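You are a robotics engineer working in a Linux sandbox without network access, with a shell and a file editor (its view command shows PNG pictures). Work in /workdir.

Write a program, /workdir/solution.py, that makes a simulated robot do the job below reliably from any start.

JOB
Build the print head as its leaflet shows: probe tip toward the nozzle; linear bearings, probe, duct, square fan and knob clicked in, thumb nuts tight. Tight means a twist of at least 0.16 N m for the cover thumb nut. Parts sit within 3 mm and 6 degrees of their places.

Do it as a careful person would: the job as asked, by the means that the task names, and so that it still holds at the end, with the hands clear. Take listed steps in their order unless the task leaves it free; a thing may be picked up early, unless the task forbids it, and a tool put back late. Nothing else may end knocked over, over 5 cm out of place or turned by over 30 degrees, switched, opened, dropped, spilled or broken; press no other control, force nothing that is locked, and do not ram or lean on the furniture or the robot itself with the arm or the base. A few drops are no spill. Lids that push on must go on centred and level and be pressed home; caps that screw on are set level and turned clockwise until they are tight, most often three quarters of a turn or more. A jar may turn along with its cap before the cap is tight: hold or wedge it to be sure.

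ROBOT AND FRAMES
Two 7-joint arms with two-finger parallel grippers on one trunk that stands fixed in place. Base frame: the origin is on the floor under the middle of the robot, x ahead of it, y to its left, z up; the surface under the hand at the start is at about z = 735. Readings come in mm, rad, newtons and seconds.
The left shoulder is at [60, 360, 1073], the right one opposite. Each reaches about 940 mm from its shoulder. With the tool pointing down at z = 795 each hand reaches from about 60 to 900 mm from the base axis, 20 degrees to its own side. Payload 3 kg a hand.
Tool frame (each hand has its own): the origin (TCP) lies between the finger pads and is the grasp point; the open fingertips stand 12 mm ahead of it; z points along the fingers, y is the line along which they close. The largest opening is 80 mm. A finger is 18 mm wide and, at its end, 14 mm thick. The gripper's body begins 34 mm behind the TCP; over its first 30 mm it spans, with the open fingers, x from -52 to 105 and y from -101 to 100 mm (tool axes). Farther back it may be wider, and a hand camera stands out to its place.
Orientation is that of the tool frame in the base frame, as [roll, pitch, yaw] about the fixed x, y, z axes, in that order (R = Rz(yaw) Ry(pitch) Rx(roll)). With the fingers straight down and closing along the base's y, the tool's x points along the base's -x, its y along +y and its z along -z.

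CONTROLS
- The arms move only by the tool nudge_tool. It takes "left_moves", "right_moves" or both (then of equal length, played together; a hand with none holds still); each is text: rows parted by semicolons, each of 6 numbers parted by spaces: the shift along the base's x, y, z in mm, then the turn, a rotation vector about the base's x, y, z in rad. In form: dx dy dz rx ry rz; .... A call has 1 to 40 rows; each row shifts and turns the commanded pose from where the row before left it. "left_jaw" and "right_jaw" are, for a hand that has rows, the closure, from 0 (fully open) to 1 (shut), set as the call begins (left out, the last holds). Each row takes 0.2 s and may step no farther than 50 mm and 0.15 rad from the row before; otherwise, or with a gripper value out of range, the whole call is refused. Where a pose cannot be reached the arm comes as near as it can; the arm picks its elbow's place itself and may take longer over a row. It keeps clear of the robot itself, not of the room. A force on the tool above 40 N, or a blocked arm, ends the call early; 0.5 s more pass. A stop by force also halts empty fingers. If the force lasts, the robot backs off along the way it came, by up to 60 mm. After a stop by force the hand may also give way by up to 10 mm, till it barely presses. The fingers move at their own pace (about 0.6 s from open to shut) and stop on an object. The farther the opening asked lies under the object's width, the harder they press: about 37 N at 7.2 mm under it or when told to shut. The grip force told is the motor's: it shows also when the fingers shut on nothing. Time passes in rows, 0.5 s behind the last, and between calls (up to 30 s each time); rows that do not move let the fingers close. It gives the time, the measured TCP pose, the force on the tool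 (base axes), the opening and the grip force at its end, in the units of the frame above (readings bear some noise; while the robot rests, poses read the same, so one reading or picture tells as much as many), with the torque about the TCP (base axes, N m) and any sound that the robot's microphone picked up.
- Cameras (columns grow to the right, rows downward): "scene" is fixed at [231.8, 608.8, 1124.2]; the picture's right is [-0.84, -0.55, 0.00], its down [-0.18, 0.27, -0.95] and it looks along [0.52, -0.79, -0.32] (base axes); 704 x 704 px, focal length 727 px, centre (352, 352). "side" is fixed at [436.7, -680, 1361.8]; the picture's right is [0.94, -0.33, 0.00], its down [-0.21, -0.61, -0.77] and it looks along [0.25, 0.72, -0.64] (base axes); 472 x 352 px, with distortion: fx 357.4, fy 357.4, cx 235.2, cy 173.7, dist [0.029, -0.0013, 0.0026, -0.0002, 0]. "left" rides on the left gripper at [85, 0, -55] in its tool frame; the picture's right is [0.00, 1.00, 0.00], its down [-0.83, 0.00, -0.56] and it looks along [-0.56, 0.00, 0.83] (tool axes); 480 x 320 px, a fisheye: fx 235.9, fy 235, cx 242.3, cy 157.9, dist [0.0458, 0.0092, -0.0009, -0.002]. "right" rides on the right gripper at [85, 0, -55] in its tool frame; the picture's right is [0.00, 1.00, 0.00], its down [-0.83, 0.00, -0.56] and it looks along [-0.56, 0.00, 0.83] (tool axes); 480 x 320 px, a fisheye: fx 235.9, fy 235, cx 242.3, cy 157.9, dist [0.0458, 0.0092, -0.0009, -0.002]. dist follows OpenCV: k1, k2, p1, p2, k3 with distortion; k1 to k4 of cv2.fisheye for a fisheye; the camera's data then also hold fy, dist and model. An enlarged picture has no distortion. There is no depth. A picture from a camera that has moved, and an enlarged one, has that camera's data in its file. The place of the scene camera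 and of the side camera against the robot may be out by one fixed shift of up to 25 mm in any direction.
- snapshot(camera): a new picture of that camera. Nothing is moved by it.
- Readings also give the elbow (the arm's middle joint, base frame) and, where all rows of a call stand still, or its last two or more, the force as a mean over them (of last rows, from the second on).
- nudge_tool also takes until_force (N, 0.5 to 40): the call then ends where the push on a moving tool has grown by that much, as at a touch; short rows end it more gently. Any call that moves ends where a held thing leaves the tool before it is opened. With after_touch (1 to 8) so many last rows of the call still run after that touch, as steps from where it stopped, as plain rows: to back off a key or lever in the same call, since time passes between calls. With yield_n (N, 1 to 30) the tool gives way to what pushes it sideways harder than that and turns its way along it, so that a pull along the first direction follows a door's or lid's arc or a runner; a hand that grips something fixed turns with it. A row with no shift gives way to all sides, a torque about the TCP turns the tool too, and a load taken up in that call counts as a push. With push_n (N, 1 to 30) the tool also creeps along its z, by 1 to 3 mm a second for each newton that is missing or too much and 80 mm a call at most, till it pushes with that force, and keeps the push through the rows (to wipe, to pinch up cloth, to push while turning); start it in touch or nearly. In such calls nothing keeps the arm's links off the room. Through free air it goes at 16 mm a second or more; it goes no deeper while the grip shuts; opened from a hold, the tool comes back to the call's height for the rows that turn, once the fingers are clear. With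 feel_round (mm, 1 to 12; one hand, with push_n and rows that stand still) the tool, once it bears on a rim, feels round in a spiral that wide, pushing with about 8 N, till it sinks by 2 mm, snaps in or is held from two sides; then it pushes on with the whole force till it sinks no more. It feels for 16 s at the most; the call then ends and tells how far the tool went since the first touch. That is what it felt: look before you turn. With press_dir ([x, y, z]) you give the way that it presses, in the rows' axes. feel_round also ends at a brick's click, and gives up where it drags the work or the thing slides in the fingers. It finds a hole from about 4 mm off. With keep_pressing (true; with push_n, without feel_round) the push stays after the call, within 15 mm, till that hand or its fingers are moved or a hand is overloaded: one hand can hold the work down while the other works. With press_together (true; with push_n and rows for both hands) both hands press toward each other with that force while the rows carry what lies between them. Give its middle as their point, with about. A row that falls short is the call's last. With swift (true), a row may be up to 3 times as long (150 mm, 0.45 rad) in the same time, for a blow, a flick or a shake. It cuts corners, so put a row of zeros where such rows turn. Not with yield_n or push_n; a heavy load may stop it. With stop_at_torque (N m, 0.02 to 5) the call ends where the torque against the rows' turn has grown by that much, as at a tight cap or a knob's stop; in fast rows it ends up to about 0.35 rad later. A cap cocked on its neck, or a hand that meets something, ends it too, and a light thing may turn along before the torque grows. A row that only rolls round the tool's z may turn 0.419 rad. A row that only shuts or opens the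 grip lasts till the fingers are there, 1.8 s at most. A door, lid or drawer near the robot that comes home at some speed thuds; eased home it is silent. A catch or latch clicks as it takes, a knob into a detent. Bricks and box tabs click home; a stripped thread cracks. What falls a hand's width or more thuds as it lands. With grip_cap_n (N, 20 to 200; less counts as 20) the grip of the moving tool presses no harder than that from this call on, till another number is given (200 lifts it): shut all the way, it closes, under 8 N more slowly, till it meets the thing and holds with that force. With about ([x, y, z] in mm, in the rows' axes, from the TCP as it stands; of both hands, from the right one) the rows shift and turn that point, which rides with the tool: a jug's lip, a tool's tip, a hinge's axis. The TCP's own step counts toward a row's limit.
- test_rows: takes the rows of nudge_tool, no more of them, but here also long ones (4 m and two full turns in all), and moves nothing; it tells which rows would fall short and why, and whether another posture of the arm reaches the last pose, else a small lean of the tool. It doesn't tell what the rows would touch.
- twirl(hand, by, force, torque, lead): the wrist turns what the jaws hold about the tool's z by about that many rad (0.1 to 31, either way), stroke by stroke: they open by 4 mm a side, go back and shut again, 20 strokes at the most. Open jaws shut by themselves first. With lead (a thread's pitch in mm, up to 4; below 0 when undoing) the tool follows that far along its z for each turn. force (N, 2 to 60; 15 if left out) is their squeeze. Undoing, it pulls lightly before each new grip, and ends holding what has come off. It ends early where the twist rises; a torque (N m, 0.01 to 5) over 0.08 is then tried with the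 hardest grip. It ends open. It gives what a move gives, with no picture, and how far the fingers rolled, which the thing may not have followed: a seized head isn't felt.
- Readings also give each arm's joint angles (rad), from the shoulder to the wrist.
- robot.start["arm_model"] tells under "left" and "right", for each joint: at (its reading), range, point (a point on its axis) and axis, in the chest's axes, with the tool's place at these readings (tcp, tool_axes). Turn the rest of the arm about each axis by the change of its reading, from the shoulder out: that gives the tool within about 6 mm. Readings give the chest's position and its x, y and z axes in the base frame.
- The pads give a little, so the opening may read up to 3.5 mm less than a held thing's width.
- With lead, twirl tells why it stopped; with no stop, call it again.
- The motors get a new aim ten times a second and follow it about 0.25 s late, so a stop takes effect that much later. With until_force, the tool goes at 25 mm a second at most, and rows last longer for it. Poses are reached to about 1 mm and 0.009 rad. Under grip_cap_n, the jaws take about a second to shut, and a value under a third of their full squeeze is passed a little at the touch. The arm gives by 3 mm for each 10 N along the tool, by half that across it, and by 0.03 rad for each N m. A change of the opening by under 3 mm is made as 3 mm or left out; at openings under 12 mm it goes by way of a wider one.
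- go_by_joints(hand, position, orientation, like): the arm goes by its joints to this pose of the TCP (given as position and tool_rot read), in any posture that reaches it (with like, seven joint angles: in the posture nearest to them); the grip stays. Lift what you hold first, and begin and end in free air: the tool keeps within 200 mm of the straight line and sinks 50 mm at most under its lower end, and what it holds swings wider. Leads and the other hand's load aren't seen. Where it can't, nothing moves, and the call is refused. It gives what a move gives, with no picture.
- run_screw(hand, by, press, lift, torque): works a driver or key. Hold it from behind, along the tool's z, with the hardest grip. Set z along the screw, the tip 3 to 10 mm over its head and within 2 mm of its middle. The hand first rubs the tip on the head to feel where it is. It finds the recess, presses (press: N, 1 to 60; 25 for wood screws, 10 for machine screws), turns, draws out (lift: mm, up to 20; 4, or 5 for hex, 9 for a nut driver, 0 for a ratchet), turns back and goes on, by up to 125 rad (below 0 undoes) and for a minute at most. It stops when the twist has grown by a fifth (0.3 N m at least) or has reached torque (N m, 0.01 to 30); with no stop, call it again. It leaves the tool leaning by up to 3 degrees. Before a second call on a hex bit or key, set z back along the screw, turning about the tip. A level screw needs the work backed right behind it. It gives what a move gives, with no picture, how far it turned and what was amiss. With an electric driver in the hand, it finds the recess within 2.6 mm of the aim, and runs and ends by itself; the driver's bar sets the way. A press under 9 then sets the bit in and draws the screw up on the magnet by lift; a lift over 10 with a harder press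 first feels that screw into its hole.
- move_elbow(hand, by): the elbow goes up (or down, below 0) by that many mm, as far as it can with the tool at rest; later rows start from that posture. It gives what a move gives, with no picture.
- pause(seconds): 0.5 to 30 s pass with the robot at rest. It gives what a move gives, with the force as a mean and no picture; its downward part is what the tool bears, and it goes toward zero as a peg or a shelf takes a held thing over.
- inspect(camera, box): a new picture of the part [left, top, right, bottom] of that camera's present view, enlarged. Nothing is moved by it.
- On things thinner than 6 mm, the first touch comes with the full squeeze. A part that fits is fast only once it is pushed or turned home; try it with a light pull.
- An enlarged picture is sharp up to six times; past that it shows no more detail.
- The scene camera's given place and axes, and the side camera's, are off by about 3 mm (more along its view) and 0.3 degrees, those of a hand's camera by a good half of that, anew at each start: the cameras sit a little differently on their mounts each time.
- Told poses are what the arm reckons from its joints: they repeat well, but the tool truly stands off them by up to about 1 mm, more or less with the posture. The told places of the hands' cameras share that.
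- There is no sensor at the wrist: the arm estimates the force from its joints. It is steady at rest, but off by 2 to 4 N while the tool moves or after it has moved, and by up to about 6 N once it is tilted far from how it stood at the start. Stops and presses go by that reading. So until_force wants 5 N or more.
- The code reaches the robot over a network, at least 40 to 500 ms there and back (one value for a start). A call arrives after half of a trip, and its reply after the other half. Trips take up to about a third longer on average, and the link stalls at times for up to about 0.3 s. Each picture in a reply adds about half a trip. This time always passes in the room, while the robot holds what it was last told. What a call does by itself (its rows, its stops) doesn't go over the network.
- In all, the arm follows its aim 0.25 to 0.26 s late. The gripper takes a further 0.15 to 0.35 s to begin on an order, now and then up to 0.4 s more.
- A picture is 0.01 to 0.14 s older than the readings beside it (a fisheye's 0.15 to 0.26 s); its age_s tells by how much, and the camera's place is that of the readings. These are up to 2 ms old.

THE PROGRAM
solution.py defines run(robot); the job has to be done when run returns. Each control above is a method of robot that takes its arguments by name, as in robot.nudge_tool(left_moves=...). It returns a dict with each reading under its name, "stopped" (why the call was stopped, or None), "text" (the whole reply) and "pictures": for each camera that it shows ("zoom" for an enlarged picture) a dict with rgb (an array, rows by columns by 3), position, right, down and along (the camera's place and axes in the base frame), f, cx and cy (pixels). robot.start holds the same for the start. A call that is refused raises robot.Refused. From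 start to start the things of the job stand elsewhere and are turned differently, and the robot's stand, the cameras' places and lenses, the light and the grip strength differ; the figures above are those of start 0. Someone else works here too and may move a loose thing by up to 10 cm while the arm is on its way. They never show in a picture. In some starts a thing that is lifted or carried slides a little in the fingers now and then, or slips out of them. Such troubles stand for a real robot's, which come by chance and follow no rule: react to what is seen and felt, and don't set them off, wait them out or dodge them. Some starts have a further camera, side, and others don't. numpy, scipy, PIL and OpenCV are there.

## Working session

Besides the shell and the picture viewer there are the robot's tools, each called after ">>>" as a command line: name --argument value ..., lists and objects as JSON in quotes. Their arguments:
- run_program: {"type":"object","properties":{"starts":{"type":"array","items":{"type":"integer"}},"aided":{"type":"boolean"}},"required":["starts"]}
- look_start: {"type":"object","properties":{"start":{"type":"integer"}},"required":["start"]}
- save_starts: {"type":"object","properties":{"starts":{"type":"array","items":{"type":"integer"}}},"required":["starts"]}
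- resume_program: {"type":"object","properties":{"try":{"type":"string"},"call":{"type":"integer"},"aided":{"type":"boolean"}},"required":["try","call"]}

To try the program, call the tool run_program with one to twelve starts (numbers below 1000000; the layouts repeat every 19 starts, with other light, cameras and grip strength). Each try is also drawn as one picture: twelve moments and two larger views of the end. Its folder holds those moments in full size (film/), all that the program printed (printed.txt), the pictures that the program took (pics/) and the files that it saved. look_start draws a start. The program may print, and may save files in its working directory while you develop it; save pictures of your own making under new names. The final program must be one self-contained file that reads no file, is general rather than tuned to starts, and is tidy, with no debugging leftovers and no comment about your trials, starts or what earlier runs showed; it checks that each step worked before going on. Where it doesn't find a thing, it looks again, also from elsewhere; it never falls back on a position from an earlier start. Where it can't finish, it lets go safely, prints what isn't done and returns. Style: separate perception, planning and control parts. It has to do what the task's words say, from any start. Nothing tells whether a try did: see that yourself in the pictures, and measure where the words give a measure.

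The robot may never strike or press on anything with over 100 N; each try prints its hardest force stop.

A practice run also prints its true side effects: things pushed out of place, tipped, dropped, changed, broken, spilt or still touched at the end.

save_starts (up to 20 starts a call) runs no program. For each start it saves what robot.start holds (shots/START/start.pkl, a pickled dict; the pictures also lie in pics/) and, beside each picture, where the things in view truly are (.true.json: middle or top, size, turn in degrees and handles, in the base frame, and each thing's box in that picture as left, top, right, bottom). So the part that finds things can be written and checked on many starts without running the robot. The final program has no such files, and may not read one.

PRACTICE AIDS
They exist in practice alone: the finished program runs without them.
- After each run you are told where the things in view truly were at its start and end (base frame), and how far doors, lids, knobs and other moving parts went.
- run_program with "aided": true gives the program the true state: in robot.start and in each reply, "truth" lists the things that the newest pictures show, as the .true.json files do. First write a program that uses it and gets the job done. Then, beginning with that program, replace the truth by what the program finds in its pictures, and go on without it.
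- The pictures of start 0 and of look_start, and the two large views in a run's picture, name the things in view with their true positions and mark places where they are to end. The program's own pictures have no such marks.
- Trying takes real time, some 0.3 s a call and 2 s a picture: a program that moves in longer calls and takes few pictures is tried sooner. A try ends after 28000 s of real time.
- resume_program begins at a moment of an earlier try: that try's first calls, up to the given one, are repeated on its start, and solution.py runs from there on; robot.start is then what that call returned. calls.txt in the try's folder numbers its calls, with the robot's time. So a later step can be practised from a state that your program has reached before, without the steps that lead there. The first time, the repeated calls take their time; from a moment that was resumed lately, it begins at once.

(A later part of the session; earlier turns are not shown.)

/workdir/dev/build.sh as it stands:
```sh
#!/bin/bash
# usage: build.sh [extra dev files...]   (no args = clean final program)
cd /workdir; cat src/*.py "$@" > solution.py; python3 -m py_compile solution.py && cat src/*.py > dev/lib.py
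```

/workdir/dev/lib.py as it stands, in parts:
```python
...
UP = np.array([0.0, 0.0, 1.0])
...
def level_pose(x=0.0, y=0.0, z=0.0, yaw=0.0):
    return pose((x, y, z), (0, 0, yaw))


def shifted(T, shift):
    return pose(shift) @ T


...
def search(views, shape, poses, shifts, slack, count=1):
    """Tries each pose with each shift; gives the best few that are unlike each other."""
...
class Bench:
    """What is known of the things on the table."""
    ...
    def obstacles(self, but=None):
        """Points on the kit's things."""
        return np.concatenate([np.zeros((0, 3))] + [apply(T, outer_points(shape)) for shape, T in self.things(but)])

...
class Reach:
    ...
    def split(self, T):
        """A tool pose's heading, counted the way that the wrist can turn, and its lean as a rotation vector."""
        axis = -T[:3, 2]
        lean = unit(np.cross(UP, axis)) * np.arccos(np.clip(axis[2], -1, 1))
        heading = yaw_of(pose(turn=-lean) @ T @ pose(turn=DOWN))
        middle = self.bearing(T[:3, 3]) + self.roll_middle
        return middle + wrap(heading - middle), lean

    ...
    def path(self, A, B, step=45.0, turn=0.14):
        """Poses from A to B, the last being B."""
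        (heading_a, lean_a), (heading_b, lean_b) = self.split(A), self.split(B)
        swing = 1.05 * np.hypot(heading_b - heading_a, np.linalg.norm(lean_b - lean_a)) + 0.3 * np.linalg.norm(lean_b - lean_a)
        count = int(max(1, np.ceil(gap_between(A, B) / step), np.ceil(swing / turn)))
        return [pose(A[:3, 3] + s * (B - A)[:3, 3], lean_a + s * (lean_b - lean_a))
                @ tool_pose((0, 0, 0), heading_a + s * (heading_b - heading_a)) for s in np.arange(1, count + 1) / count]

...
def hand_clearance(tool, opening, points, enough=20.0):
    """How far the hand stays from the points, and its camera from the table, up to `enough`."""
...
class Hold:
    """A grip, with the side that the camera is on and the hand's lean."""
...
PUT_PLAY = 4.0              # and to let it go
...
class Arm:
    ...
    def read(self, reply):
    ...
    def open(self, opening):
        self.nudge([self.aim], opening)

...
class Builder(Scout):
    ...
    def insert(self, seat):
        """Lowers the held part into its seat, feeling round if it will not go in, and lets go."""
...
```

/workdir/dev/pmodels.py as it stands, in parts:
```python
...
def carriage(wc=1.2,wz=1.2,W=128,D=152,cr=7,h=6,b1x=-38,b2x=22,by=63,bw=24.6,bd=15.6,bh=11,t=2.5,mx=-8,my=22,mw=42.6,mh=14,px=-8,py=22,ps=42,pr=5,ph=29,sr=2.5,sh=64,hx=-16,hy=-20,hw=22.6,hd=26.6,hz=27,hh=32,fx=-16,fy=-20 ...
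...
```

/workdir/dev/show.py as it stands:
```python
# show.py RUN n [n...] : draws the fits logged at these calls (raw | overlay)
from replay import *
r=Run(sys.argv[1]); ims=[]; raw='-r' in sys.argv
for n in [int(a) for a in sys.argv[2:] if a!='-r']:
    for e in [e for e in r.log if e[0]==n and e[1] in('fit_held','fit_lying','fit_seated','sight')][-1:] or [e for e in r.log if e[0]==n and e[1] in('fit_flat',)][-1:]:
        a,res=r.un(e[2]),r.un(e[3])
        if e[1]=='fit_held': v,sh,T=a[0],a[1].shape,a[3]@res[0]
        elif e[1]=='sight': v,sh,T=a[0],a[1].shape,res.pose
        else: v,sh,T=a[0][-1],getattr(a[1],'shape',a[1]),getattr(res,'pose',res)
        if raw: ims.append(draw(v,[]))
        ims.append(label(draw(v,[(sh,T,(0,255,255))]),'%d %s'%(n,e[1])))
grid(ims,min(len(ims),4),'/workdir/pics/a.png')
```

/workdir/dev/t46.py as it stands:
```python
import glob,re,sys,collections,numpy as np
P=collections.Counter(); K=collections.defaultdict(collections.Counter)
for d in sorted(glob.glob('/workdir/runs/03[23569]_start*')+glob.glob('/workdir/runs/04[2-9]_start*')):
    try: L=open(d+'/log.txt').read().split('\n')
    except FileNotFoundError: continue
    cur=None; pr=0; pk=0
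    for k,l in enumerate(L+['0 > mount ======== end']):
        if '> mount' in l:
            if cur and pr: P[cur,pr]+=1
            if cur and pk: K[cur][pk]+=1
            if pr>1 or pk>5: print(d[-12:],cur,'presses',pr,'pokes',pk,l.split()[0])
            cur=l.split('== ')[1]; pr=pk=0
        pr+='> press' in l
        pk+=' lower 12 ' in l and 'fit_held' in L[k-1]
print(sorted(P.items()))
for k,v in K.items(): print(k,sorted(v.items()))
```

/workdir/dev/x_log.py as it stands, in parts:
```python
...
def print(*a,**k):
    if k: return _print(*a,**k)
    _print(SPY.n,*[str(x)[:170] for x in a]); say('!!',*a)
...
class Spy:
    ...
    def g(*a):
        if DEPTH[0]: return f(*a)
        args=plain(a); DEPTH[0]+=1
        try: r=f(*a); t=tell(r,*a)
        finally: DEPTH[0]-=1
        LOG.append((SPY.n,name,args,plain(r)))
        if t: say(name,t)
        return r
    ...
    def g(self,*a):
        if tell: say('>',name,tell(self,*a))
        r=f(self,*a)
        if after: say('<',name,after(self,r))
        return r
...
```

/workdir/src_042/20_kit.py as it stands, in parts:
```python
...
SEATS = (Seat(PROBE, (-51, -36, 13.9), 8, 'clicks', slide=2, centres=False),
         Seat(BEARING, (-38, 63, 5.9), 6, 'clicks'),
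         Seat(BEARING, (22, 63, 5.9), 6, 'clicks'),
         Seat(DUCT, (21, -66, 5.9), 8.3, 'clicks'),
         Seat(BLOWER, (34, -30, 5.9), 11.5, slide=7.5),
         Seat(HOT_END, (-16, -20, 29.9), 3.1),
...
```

View /workdir/pics/a.png

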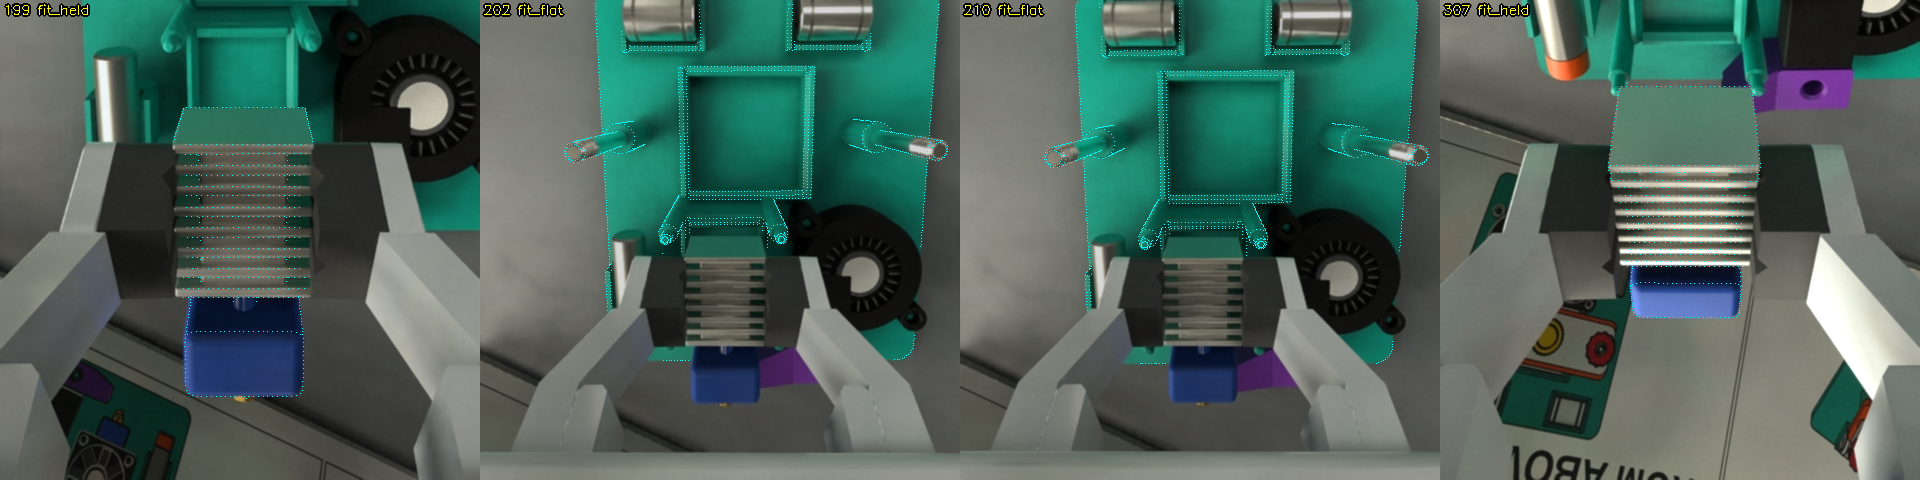

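```bash
cd /workdir && cat > dev/t47.py <<'E'
import glob,re,sys,collections,numpy as np
sys.path.insert(0,'/workdir/dev'); import lib
from lib import SEATS,Bench,Hold,level_pose,hand_clearance,shifted,UP,PUT_PLAY
K=collections.defaultdict(list)
for d in sorted(glob.glob('/workdir/runs/03[23569]_start*')+glob.glob('/workdir/runs/04[2-9]_start*')):
    try: L=open(d+'/log.txt').read().split('\n')
    except FileNotFoundError: continue
    key=None; pk=0
    for k,l in enumerate(L+['0 > take end [0] 0 v1 left g0 f0 lean 0.0 ']):
        if '> take' in l:
            if key and pk: K[key].append(pk)
            m=re.search(r'take (.*?) \[.* g(\d) f(\d) lean (\S+)',l); key=(m[1],int(m[2]),int(m[3]),float(m[4])); pk=0
        pk+=' lower 12 ' in l and 'fit_held' in L[k-1]
done=set()
for i,s in enumerate(SEATS):
    if s.kind in done: continue
    done.add(s.kind)
    b=Bench(level_pose(0,0,735,0),list(SEATS[:i])); ob=b.obstacles()
    for key in sorted(k for k in K if k[0]==s.kind.name):
        h=Hold(s.kind.grips[key[1]],bool(key[2]),key[3]); T=shifted(b.carriage@s.pose,s.slide*UP)
        c=max(hand_clearance(T@tw@h.tool,h.grip.width,ob) for tw in s.kind.twins)
        v=K[key]
        if max(v)>1 or c<1.5: sys.stdout.write('%s clear %.1f n %d more %s\n'%(key,c,len(v),sorted(x for x in v if x>1)))
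E
python3 dev/t47.py; sed -n '/^def hand_shape/,/^$/p' src/20_kit.py; grep -n "def carriage_shape" -A22 src/20_kit.py
```

```text
('probe', 0, 0, 0.3) clear 1.0 n 1 more []
('probe', 0, 1, -0.15) clear 1.0 n 2 more []
('probe', 0, 1, 0.3) clear 0.9 n 1 more []
('probe', 1, 0, 0.3) clear 0.7 n 2 more []
('probe', 1, 1, -0.3) clear 0.7 n 1 more []
('probe', 1, 1, 0.15) clear 0.8 n 1 more []
('bearing', 0, 0, -0.3) clear 1.7 n 3 more [2]
('bearing', 0, 0, -0.15) clear 1.7 n 13 more [2]
('bearing', 0, 0, 0.0) clear 1.5 n 89 more [2, 2, 2, 2, 2]
('duct', 0, 0, 0.0) clear 4.0 n 16 more [2, 2, 2]
('duct', 0, 1, -0.15) clear 3.8 n 1 more [2]
('duct', 0, 1, 0.0) clear 4.0 n 41 more [2, 2, 2, 2, 3, 6, 6]
('duct', 1, 1, 0.3) clear 0.5 n 1 more []
('blower', 0, 0, -0.3) clear 1.0 n 1 more []
('blower', 0, 0, 0.0) clear 1.0 n 21 more []
('blower', 0, 1, 0.0) clear 1.0 n 31 more [2]
('blower', 0, 1, 0.15) clear 1.1 n 2 more []
('blower', 0, 1, 0.3) clear 1.0 n 2 more []
('blower', 0, 1, 0.45) clear 1.0 n 4 more []
('hot end', 0, 0, 0.45) clear 1.7 n 3 more [10, 10]
('hot end', 0, 1, -0.45) clear 1.7 n 1 more [9]
('hot end', 0, 1, -0.3) clear 2.4 n 2 more [2]
('hot end', 0, 1, 0.0) clear 3.4 n 37 more [2]
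('hot end', 0, 1, 0.3) clear 2.4 n 2 more [2]
('hot end', 0, 1, 0.45) clear 1.7 n 3 more [2]
('idler wheel', 0, 0, -0.15) clear 1.7 n 6 more [2]
('idler wheel', 0, 0, 0.0) clear 1.8 n 55 more [2, 2, 4]
('drive gear', 0, 0, -0.15) clear 1.3 n 2 more []
('drive gear', 0, 0, 0.0) clear 1.4 n 50 more [2, 2, 2, 2, 3]
('drive gear', 0, 0, 0.15) clear 1.3 n 9 more []
('thumb nut', 0, 0, -0.3) clear 2.5 n 2 more [3]
('thumb nut', 0, 0, 0.0) clear 2.5 n 114 more [2, 2, 2, 2, 2, 2, 2, 2, 4, 4, 5]
('knob', 0, 0, -0.15) clear 3.3 n 4 more [2, 3, 4]
('knob', 0, 0, 0.0) clear 3.3 n 52 more [2, 2, 2, 2, 2, 2, 2, 2, 2, 2, 2, 3, 3, 3, 3, 3, 3, 4, 6]
('square fan', 0, 0, 0.0) clear 5.8 n 54 more [2, 2, 2, 3, 3, 3, 3, 6, 6, 10]
('square fan', 0, 0, 0.3) clear 5.2 n 3 more [2]
def hand_shape(opening):
    """The gripper in its tool frame: fingers, palm, the box on its back and the wrist."""
    solids = []
    for side in (-1, 1):
        def section(width, inner, outer, z):
            return lay(rectangle(width, outer - inner, 0, side * (opening + inner + outer) / 2), z)
        solids += [np.r_[section(12, 0, 14.5, 12), section(18, 0, 14.5, 9), section(18, 0, 15, -6)],
                   np.r_[section(18, 6, 15, -6), section(21, 11, 26.5, -23), section(21, 11, 26.5, -35)]]
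    solids.append(np.concatenate([lay(rectangle(x, y), z) for x, y, z in
                                  ((34, 194, -34), (42, 206, -42), (64, 206, -95), (44, 206, -126))]))
    solids += [block(26, 36, -86, -44, -40), post(65, -260, -100, sides=12)]
    return Shape([(s, 'white') for s in solids], spacing=20)

40:def carriage_shape():
41-    teal = [block(128, 152, 0, 5.9, corner=7.1)]
42-    teal += pocket(24.6, 15.6, 11.9, -38, 63) + pocket(24.6, 15.6, 11.9, 22, 63) + pocket(43.2, 43.2, 14.9, -8, 22)
43-    teal += pocket(23, 27, 33, -16, -20) + [block(23, 27, 5.9, 29.9, -16, -20)]
44-    teal += wall_pair(12.6, 17.2, 21.9, -51, -36, 1) + [block(12.6, 17.2, 5.9, 13.8, -51, -36)]
45-    teal += [peg(2, 5.9, 17.4, 14.5, -10.4), peg(2, 5.9, 17.4, 55, -48), peg(2.9, 5.9, 14.2, 21, -66)]
46-    for x, y in square_of(16, -16, -20):
47-        teal += [post(2.7, 5.9, 46.5, x, y, 16), peg(1.5, 46.5, 51.5, x, y)]
48-    teal += [post(5, 5.9, 29.5, x, 22) for x in (-50, 34)]
49-    studs = [peg(2.4, 29.5, 63.9, x, 22) for x in (-50, 34)]
50-    return Shape([(s, 'teal') for s in teal] + [(s, 'metal') for s in studs], spacing=1.2)
51-
52-
53-def probe_shape():
54-    outline, end = circle(6, 0, 6), circle(5, 0, 6)
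55-    return Shape([(np.r_[prism(outline, -14, 21, 1), lay(end, 22, 1)], 'metal'),
56-                  (np.r_[prism(outline, -21, -14, 1), lay(end, -22, 1)], 'orange')], [band(outline, -14, 1)], axis=(0, 1, 0))
57-
58-
59-def bearing_shape():
60-    outline = circle(7.5, 0, 7.5)
61-    marks = [band(outline, x, 0) for x in (-8.8, -7.7, 7.7, 8.8)]
62-    marks += [mark(circle(6.3, 0, 7.5), 12 * side, 0, side) for side in (-1, 1)]
```

```bash
cd /workdir && grep -E "sight_carriage|!!|rescue|way|sight_fallen|calibrate|lay_down" runs/042_start144/log.txt | cut -c1-170; python3 - <<'E'
import re
for l in open('/workdir/runs/042_start144/log.txt'):
    if 'fit_flat' in l or 'fit_swiv' in l:
        v=[float(x) for x in re.search(r'\[([^\]]*)\]',l).group(1).split()]
        if abs(v[0])+abs(v[1])>2.5: print(l.strip())
E
python3 dev/nuts3.py 042 | tail -26 | awk '{print $1,$(NF-10),$(NF-2),$NF}' | tr '\n' ';'
```

```text
4 sight_carriage 0.95 [605.9  83.2 735. ]
13 calibrate [ 0.3 -0.7  2.9][-0.1 -0.2  0.2] [605.8  82.7 735.3]
17 sight_carriage 0.97 [605.6  81.  735. ]
26 calibrate [2.3 0.4 2.3][-0.2  0.   0.1] [604.5  83.8 735.4]
160 !! Trying again: the duct slipped out of the fingers
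165 sight_carriage 0.74 [639.9  72.1 735. ]
177 sight_fallen duct 0.84 [668.3  16.  755.7] tilt 1
177 > rescue duct
177 way left [675.2  16.8 758.2] lean -0.20 > -0.15 open 24 cost 0.8 tilt after 2 [517.9   2.  749.2]
190 < rescue 
193 sight_carriage 0.74 [640.4  76.8 735. ]
205 sight_fallen duct 0.95 [520.6   6.3 748.2] tilt 0
302 !! Trying again: the left hand stopped in row 1 (left hand): the held thing left the tool; the commanded pose is now the measured one
306 sight_carriage 0.77 [644.5  76.4 735. ]
319 sight_fallen motor 0.92 [452.4 346.9 764. ] tilt 1
702 !! The print head is built.
530 fit_swivelled [-3.3 -4.5 -0.1][ 0.   0.  -6.2] 0.78
641 fit_swivelled [-1.7  1.6 -0.1][ 0.   0.  -3.5] 0.76
647 fit_swivelled [-2.9  5.8  0.1][ 0.   0.  -8.5] 0.72awk: cmd. line:1: (FILENAME=- FNR=1) fatal: attempt to access field -5
```

```bash
cd /workdir && awk '$1>=138 && $1<=166' runs/042_start144/log.txt | cut -c1-150; awk '$1>=150 && $1<=163' runs/042_start144/calls2.txt | cut -c1-230; cd dev; python3 show.py 042_start144 150 151 152 153 154 158 159 160 2>&1 | tail -3
```

```text
141 lower 12 True [-0.6  0.2  4.6] ['snap']
145 fit_flat [-0.1 -0.1 -0.8][0.  0.  0.3] 0.92
145 fit_seated [ 0.   0.3 -0.3][-0.3 -0.2 -0.1] 1.00
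145 > mount ======== duct
145 > take duct [494.4   3.5 746.5] 0.96 v2 right g0 f1 lean 0.00 play 14 cost 0.0
149 sight duct 0.95 [494.2   3.4 746.5]
151 lower 12 False [ 0.1 -0.5 -1.1] []
152 fit_closely [-0.1  0.  -0.4][ 0.  -0.  -0.1] 0.96 0.94
153 lower 10 False [ 0.2 -0.3  1. ] []
155 < take 37.4
157 fit_held [ 0.1 -0.3 -0.2][ 0.4 -0.1  0.6] 0.90
158 fit_flat [-0.1  0.2  0.3][0.  0.  0.1] 0.90
160 fit_flat [ 0.4 -0.3  0.7][ 0.   0.  -0.5] 0.78
160 !! Trying again: the duct slipped out of the fingers
162 > mount ======== duct
165 sight_carriage 0.74 [639.9  72.1 735. ]
150 t244 nudge r {'ght_jaw': 0.35, 't_moves': 5} [495.5, 2.8, 818.7] F [-0.1, 0.7, -0.3] Mz -0.06 w 51.8 0.1 q [0.3 0.5 0.3 1. ] | 
151 t246 nudge r {'l_force': 12, 't_moves': 10} [495.8, 2.8, 776.9] F [-0.4, 1.3, 0.0] Mz 0.1 w 51.8 0.1 q [0.4 0.6 0.3 1.1] | 
152 inspect right
153 t251 nudge r {'l_force': 10, 't_moves': 19} [495.9, 3.0, 751.6] F [0.9, 0.9, 0.3] Mz 0.11 w 51.8 0.2 q [0.4 0.7 0.3 1.1] | 
154 t253 nudge r {'ght_jaw': 1.0, 't_moves': 1} [495.9, 2.9, 751.7] F [0.3, 0.6, -0.1] Mz 0.1 w 37.4 34.8 q [0.4 0.7 0.3 1.1] | 
155 t254 nudge r {'t_moves': 2} [495.6, 3.0, 771.3] F [1.5, -0.8, -0.1] Mz -0.05 w 37.4 35.3 q [0.4 0.6 0.3 1.1] | 
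156 t257 nudge r {'t_moves': 13} [619.3, 17.9, 831.6] F [1.1, 0.0, -1.1] Mz -0.11 w 37.4 35.1 q [ 0.1  0.8  0.6 -0.6] | 
157 inspect right
158 inspect right
159 t259 nudge r {'t_moves': 3} [618.1, 17.2, 772.6] F [-0.8, 0.6, 0.1] Mz 0.03 w 28.2 0.0 q [ 0.1  0.9  0.6 -0.6] | 
160 inspect right
161 t260 nudge r {'ght_jaw': 0.57, 't_moves': 1} [618.5, 16.6, 773.4] F [1.5, -0.4, -0.6] Mz -0.01 w 33.9 0.1 q [ 0.1  0.9  0.6 -0.6] | 
162 t262 nudge r {'t_moves': 6} [617.3, 16.7, 856.1] F [0.4, -0.4, -0.3] Mz -0.05 w 34.2 0.1 q [ 0.   0.8  0.7 -0.6] | 
163 t264 move_ r {'hand': 'right', 'by': 300} [617.7, 16.4, 856.5] F [0.2, 1.1, -0.8] Mz 0.03 w 34.2 0.0 q [ 0.2  0.7  0.4 -0.8] | right hand out of reach, approached as far as the arm can: row 1
```

View /workdir/pics/a.png

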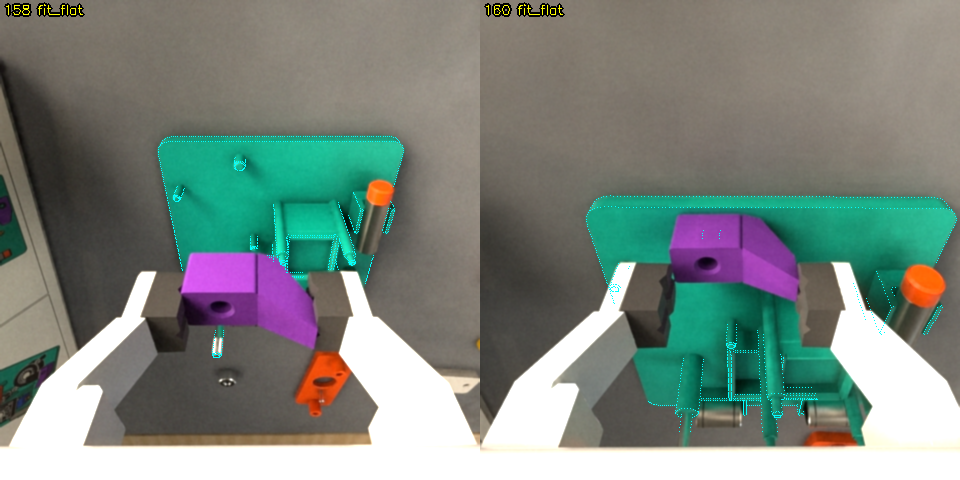

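View /workdir/pics/leaf.png

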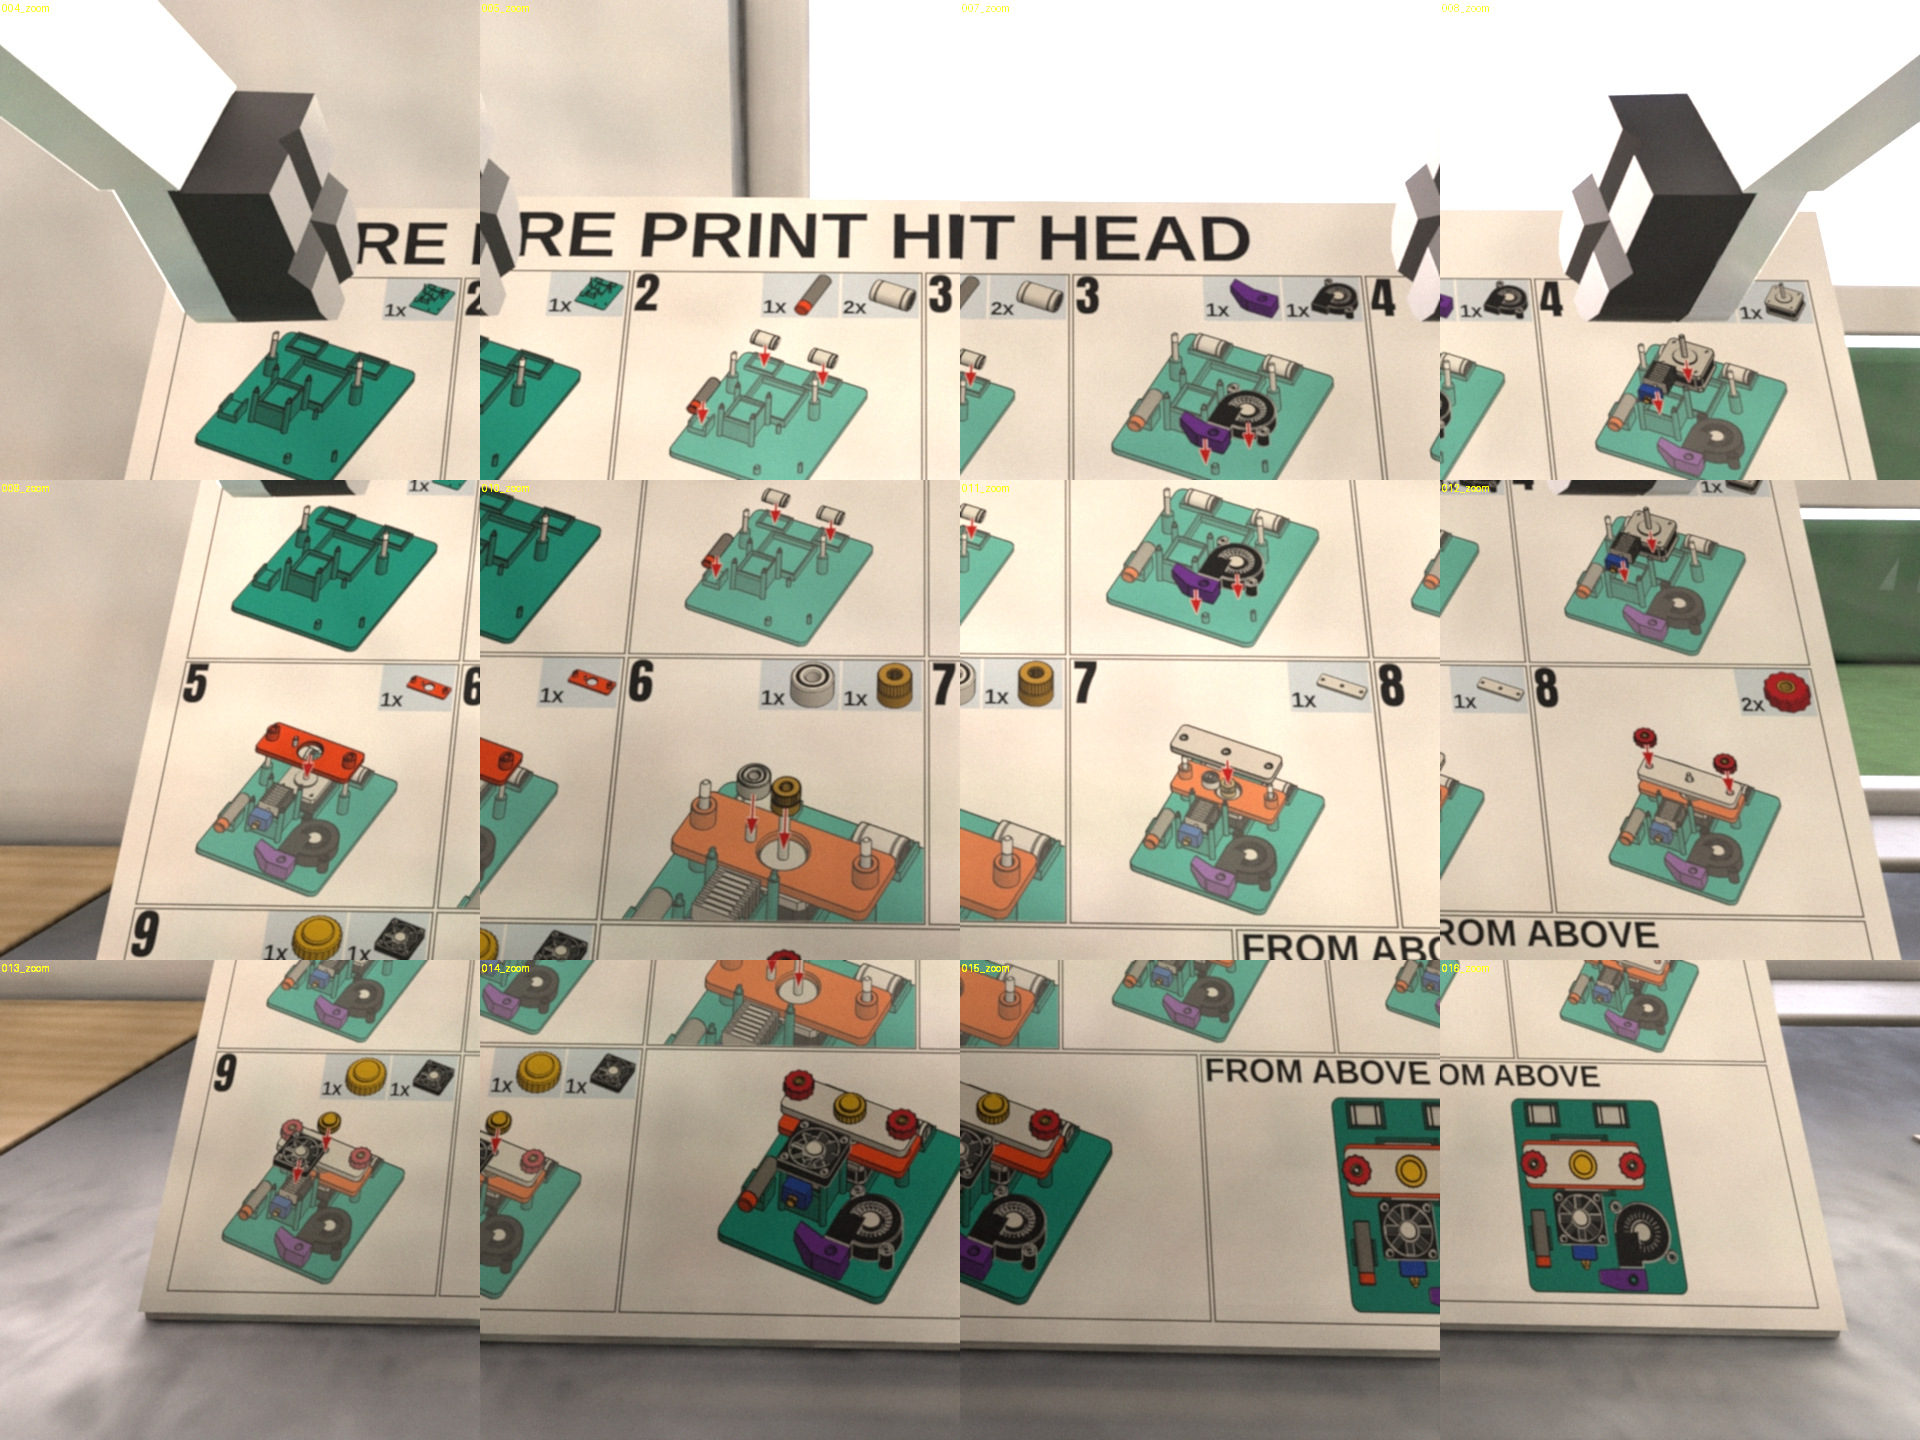

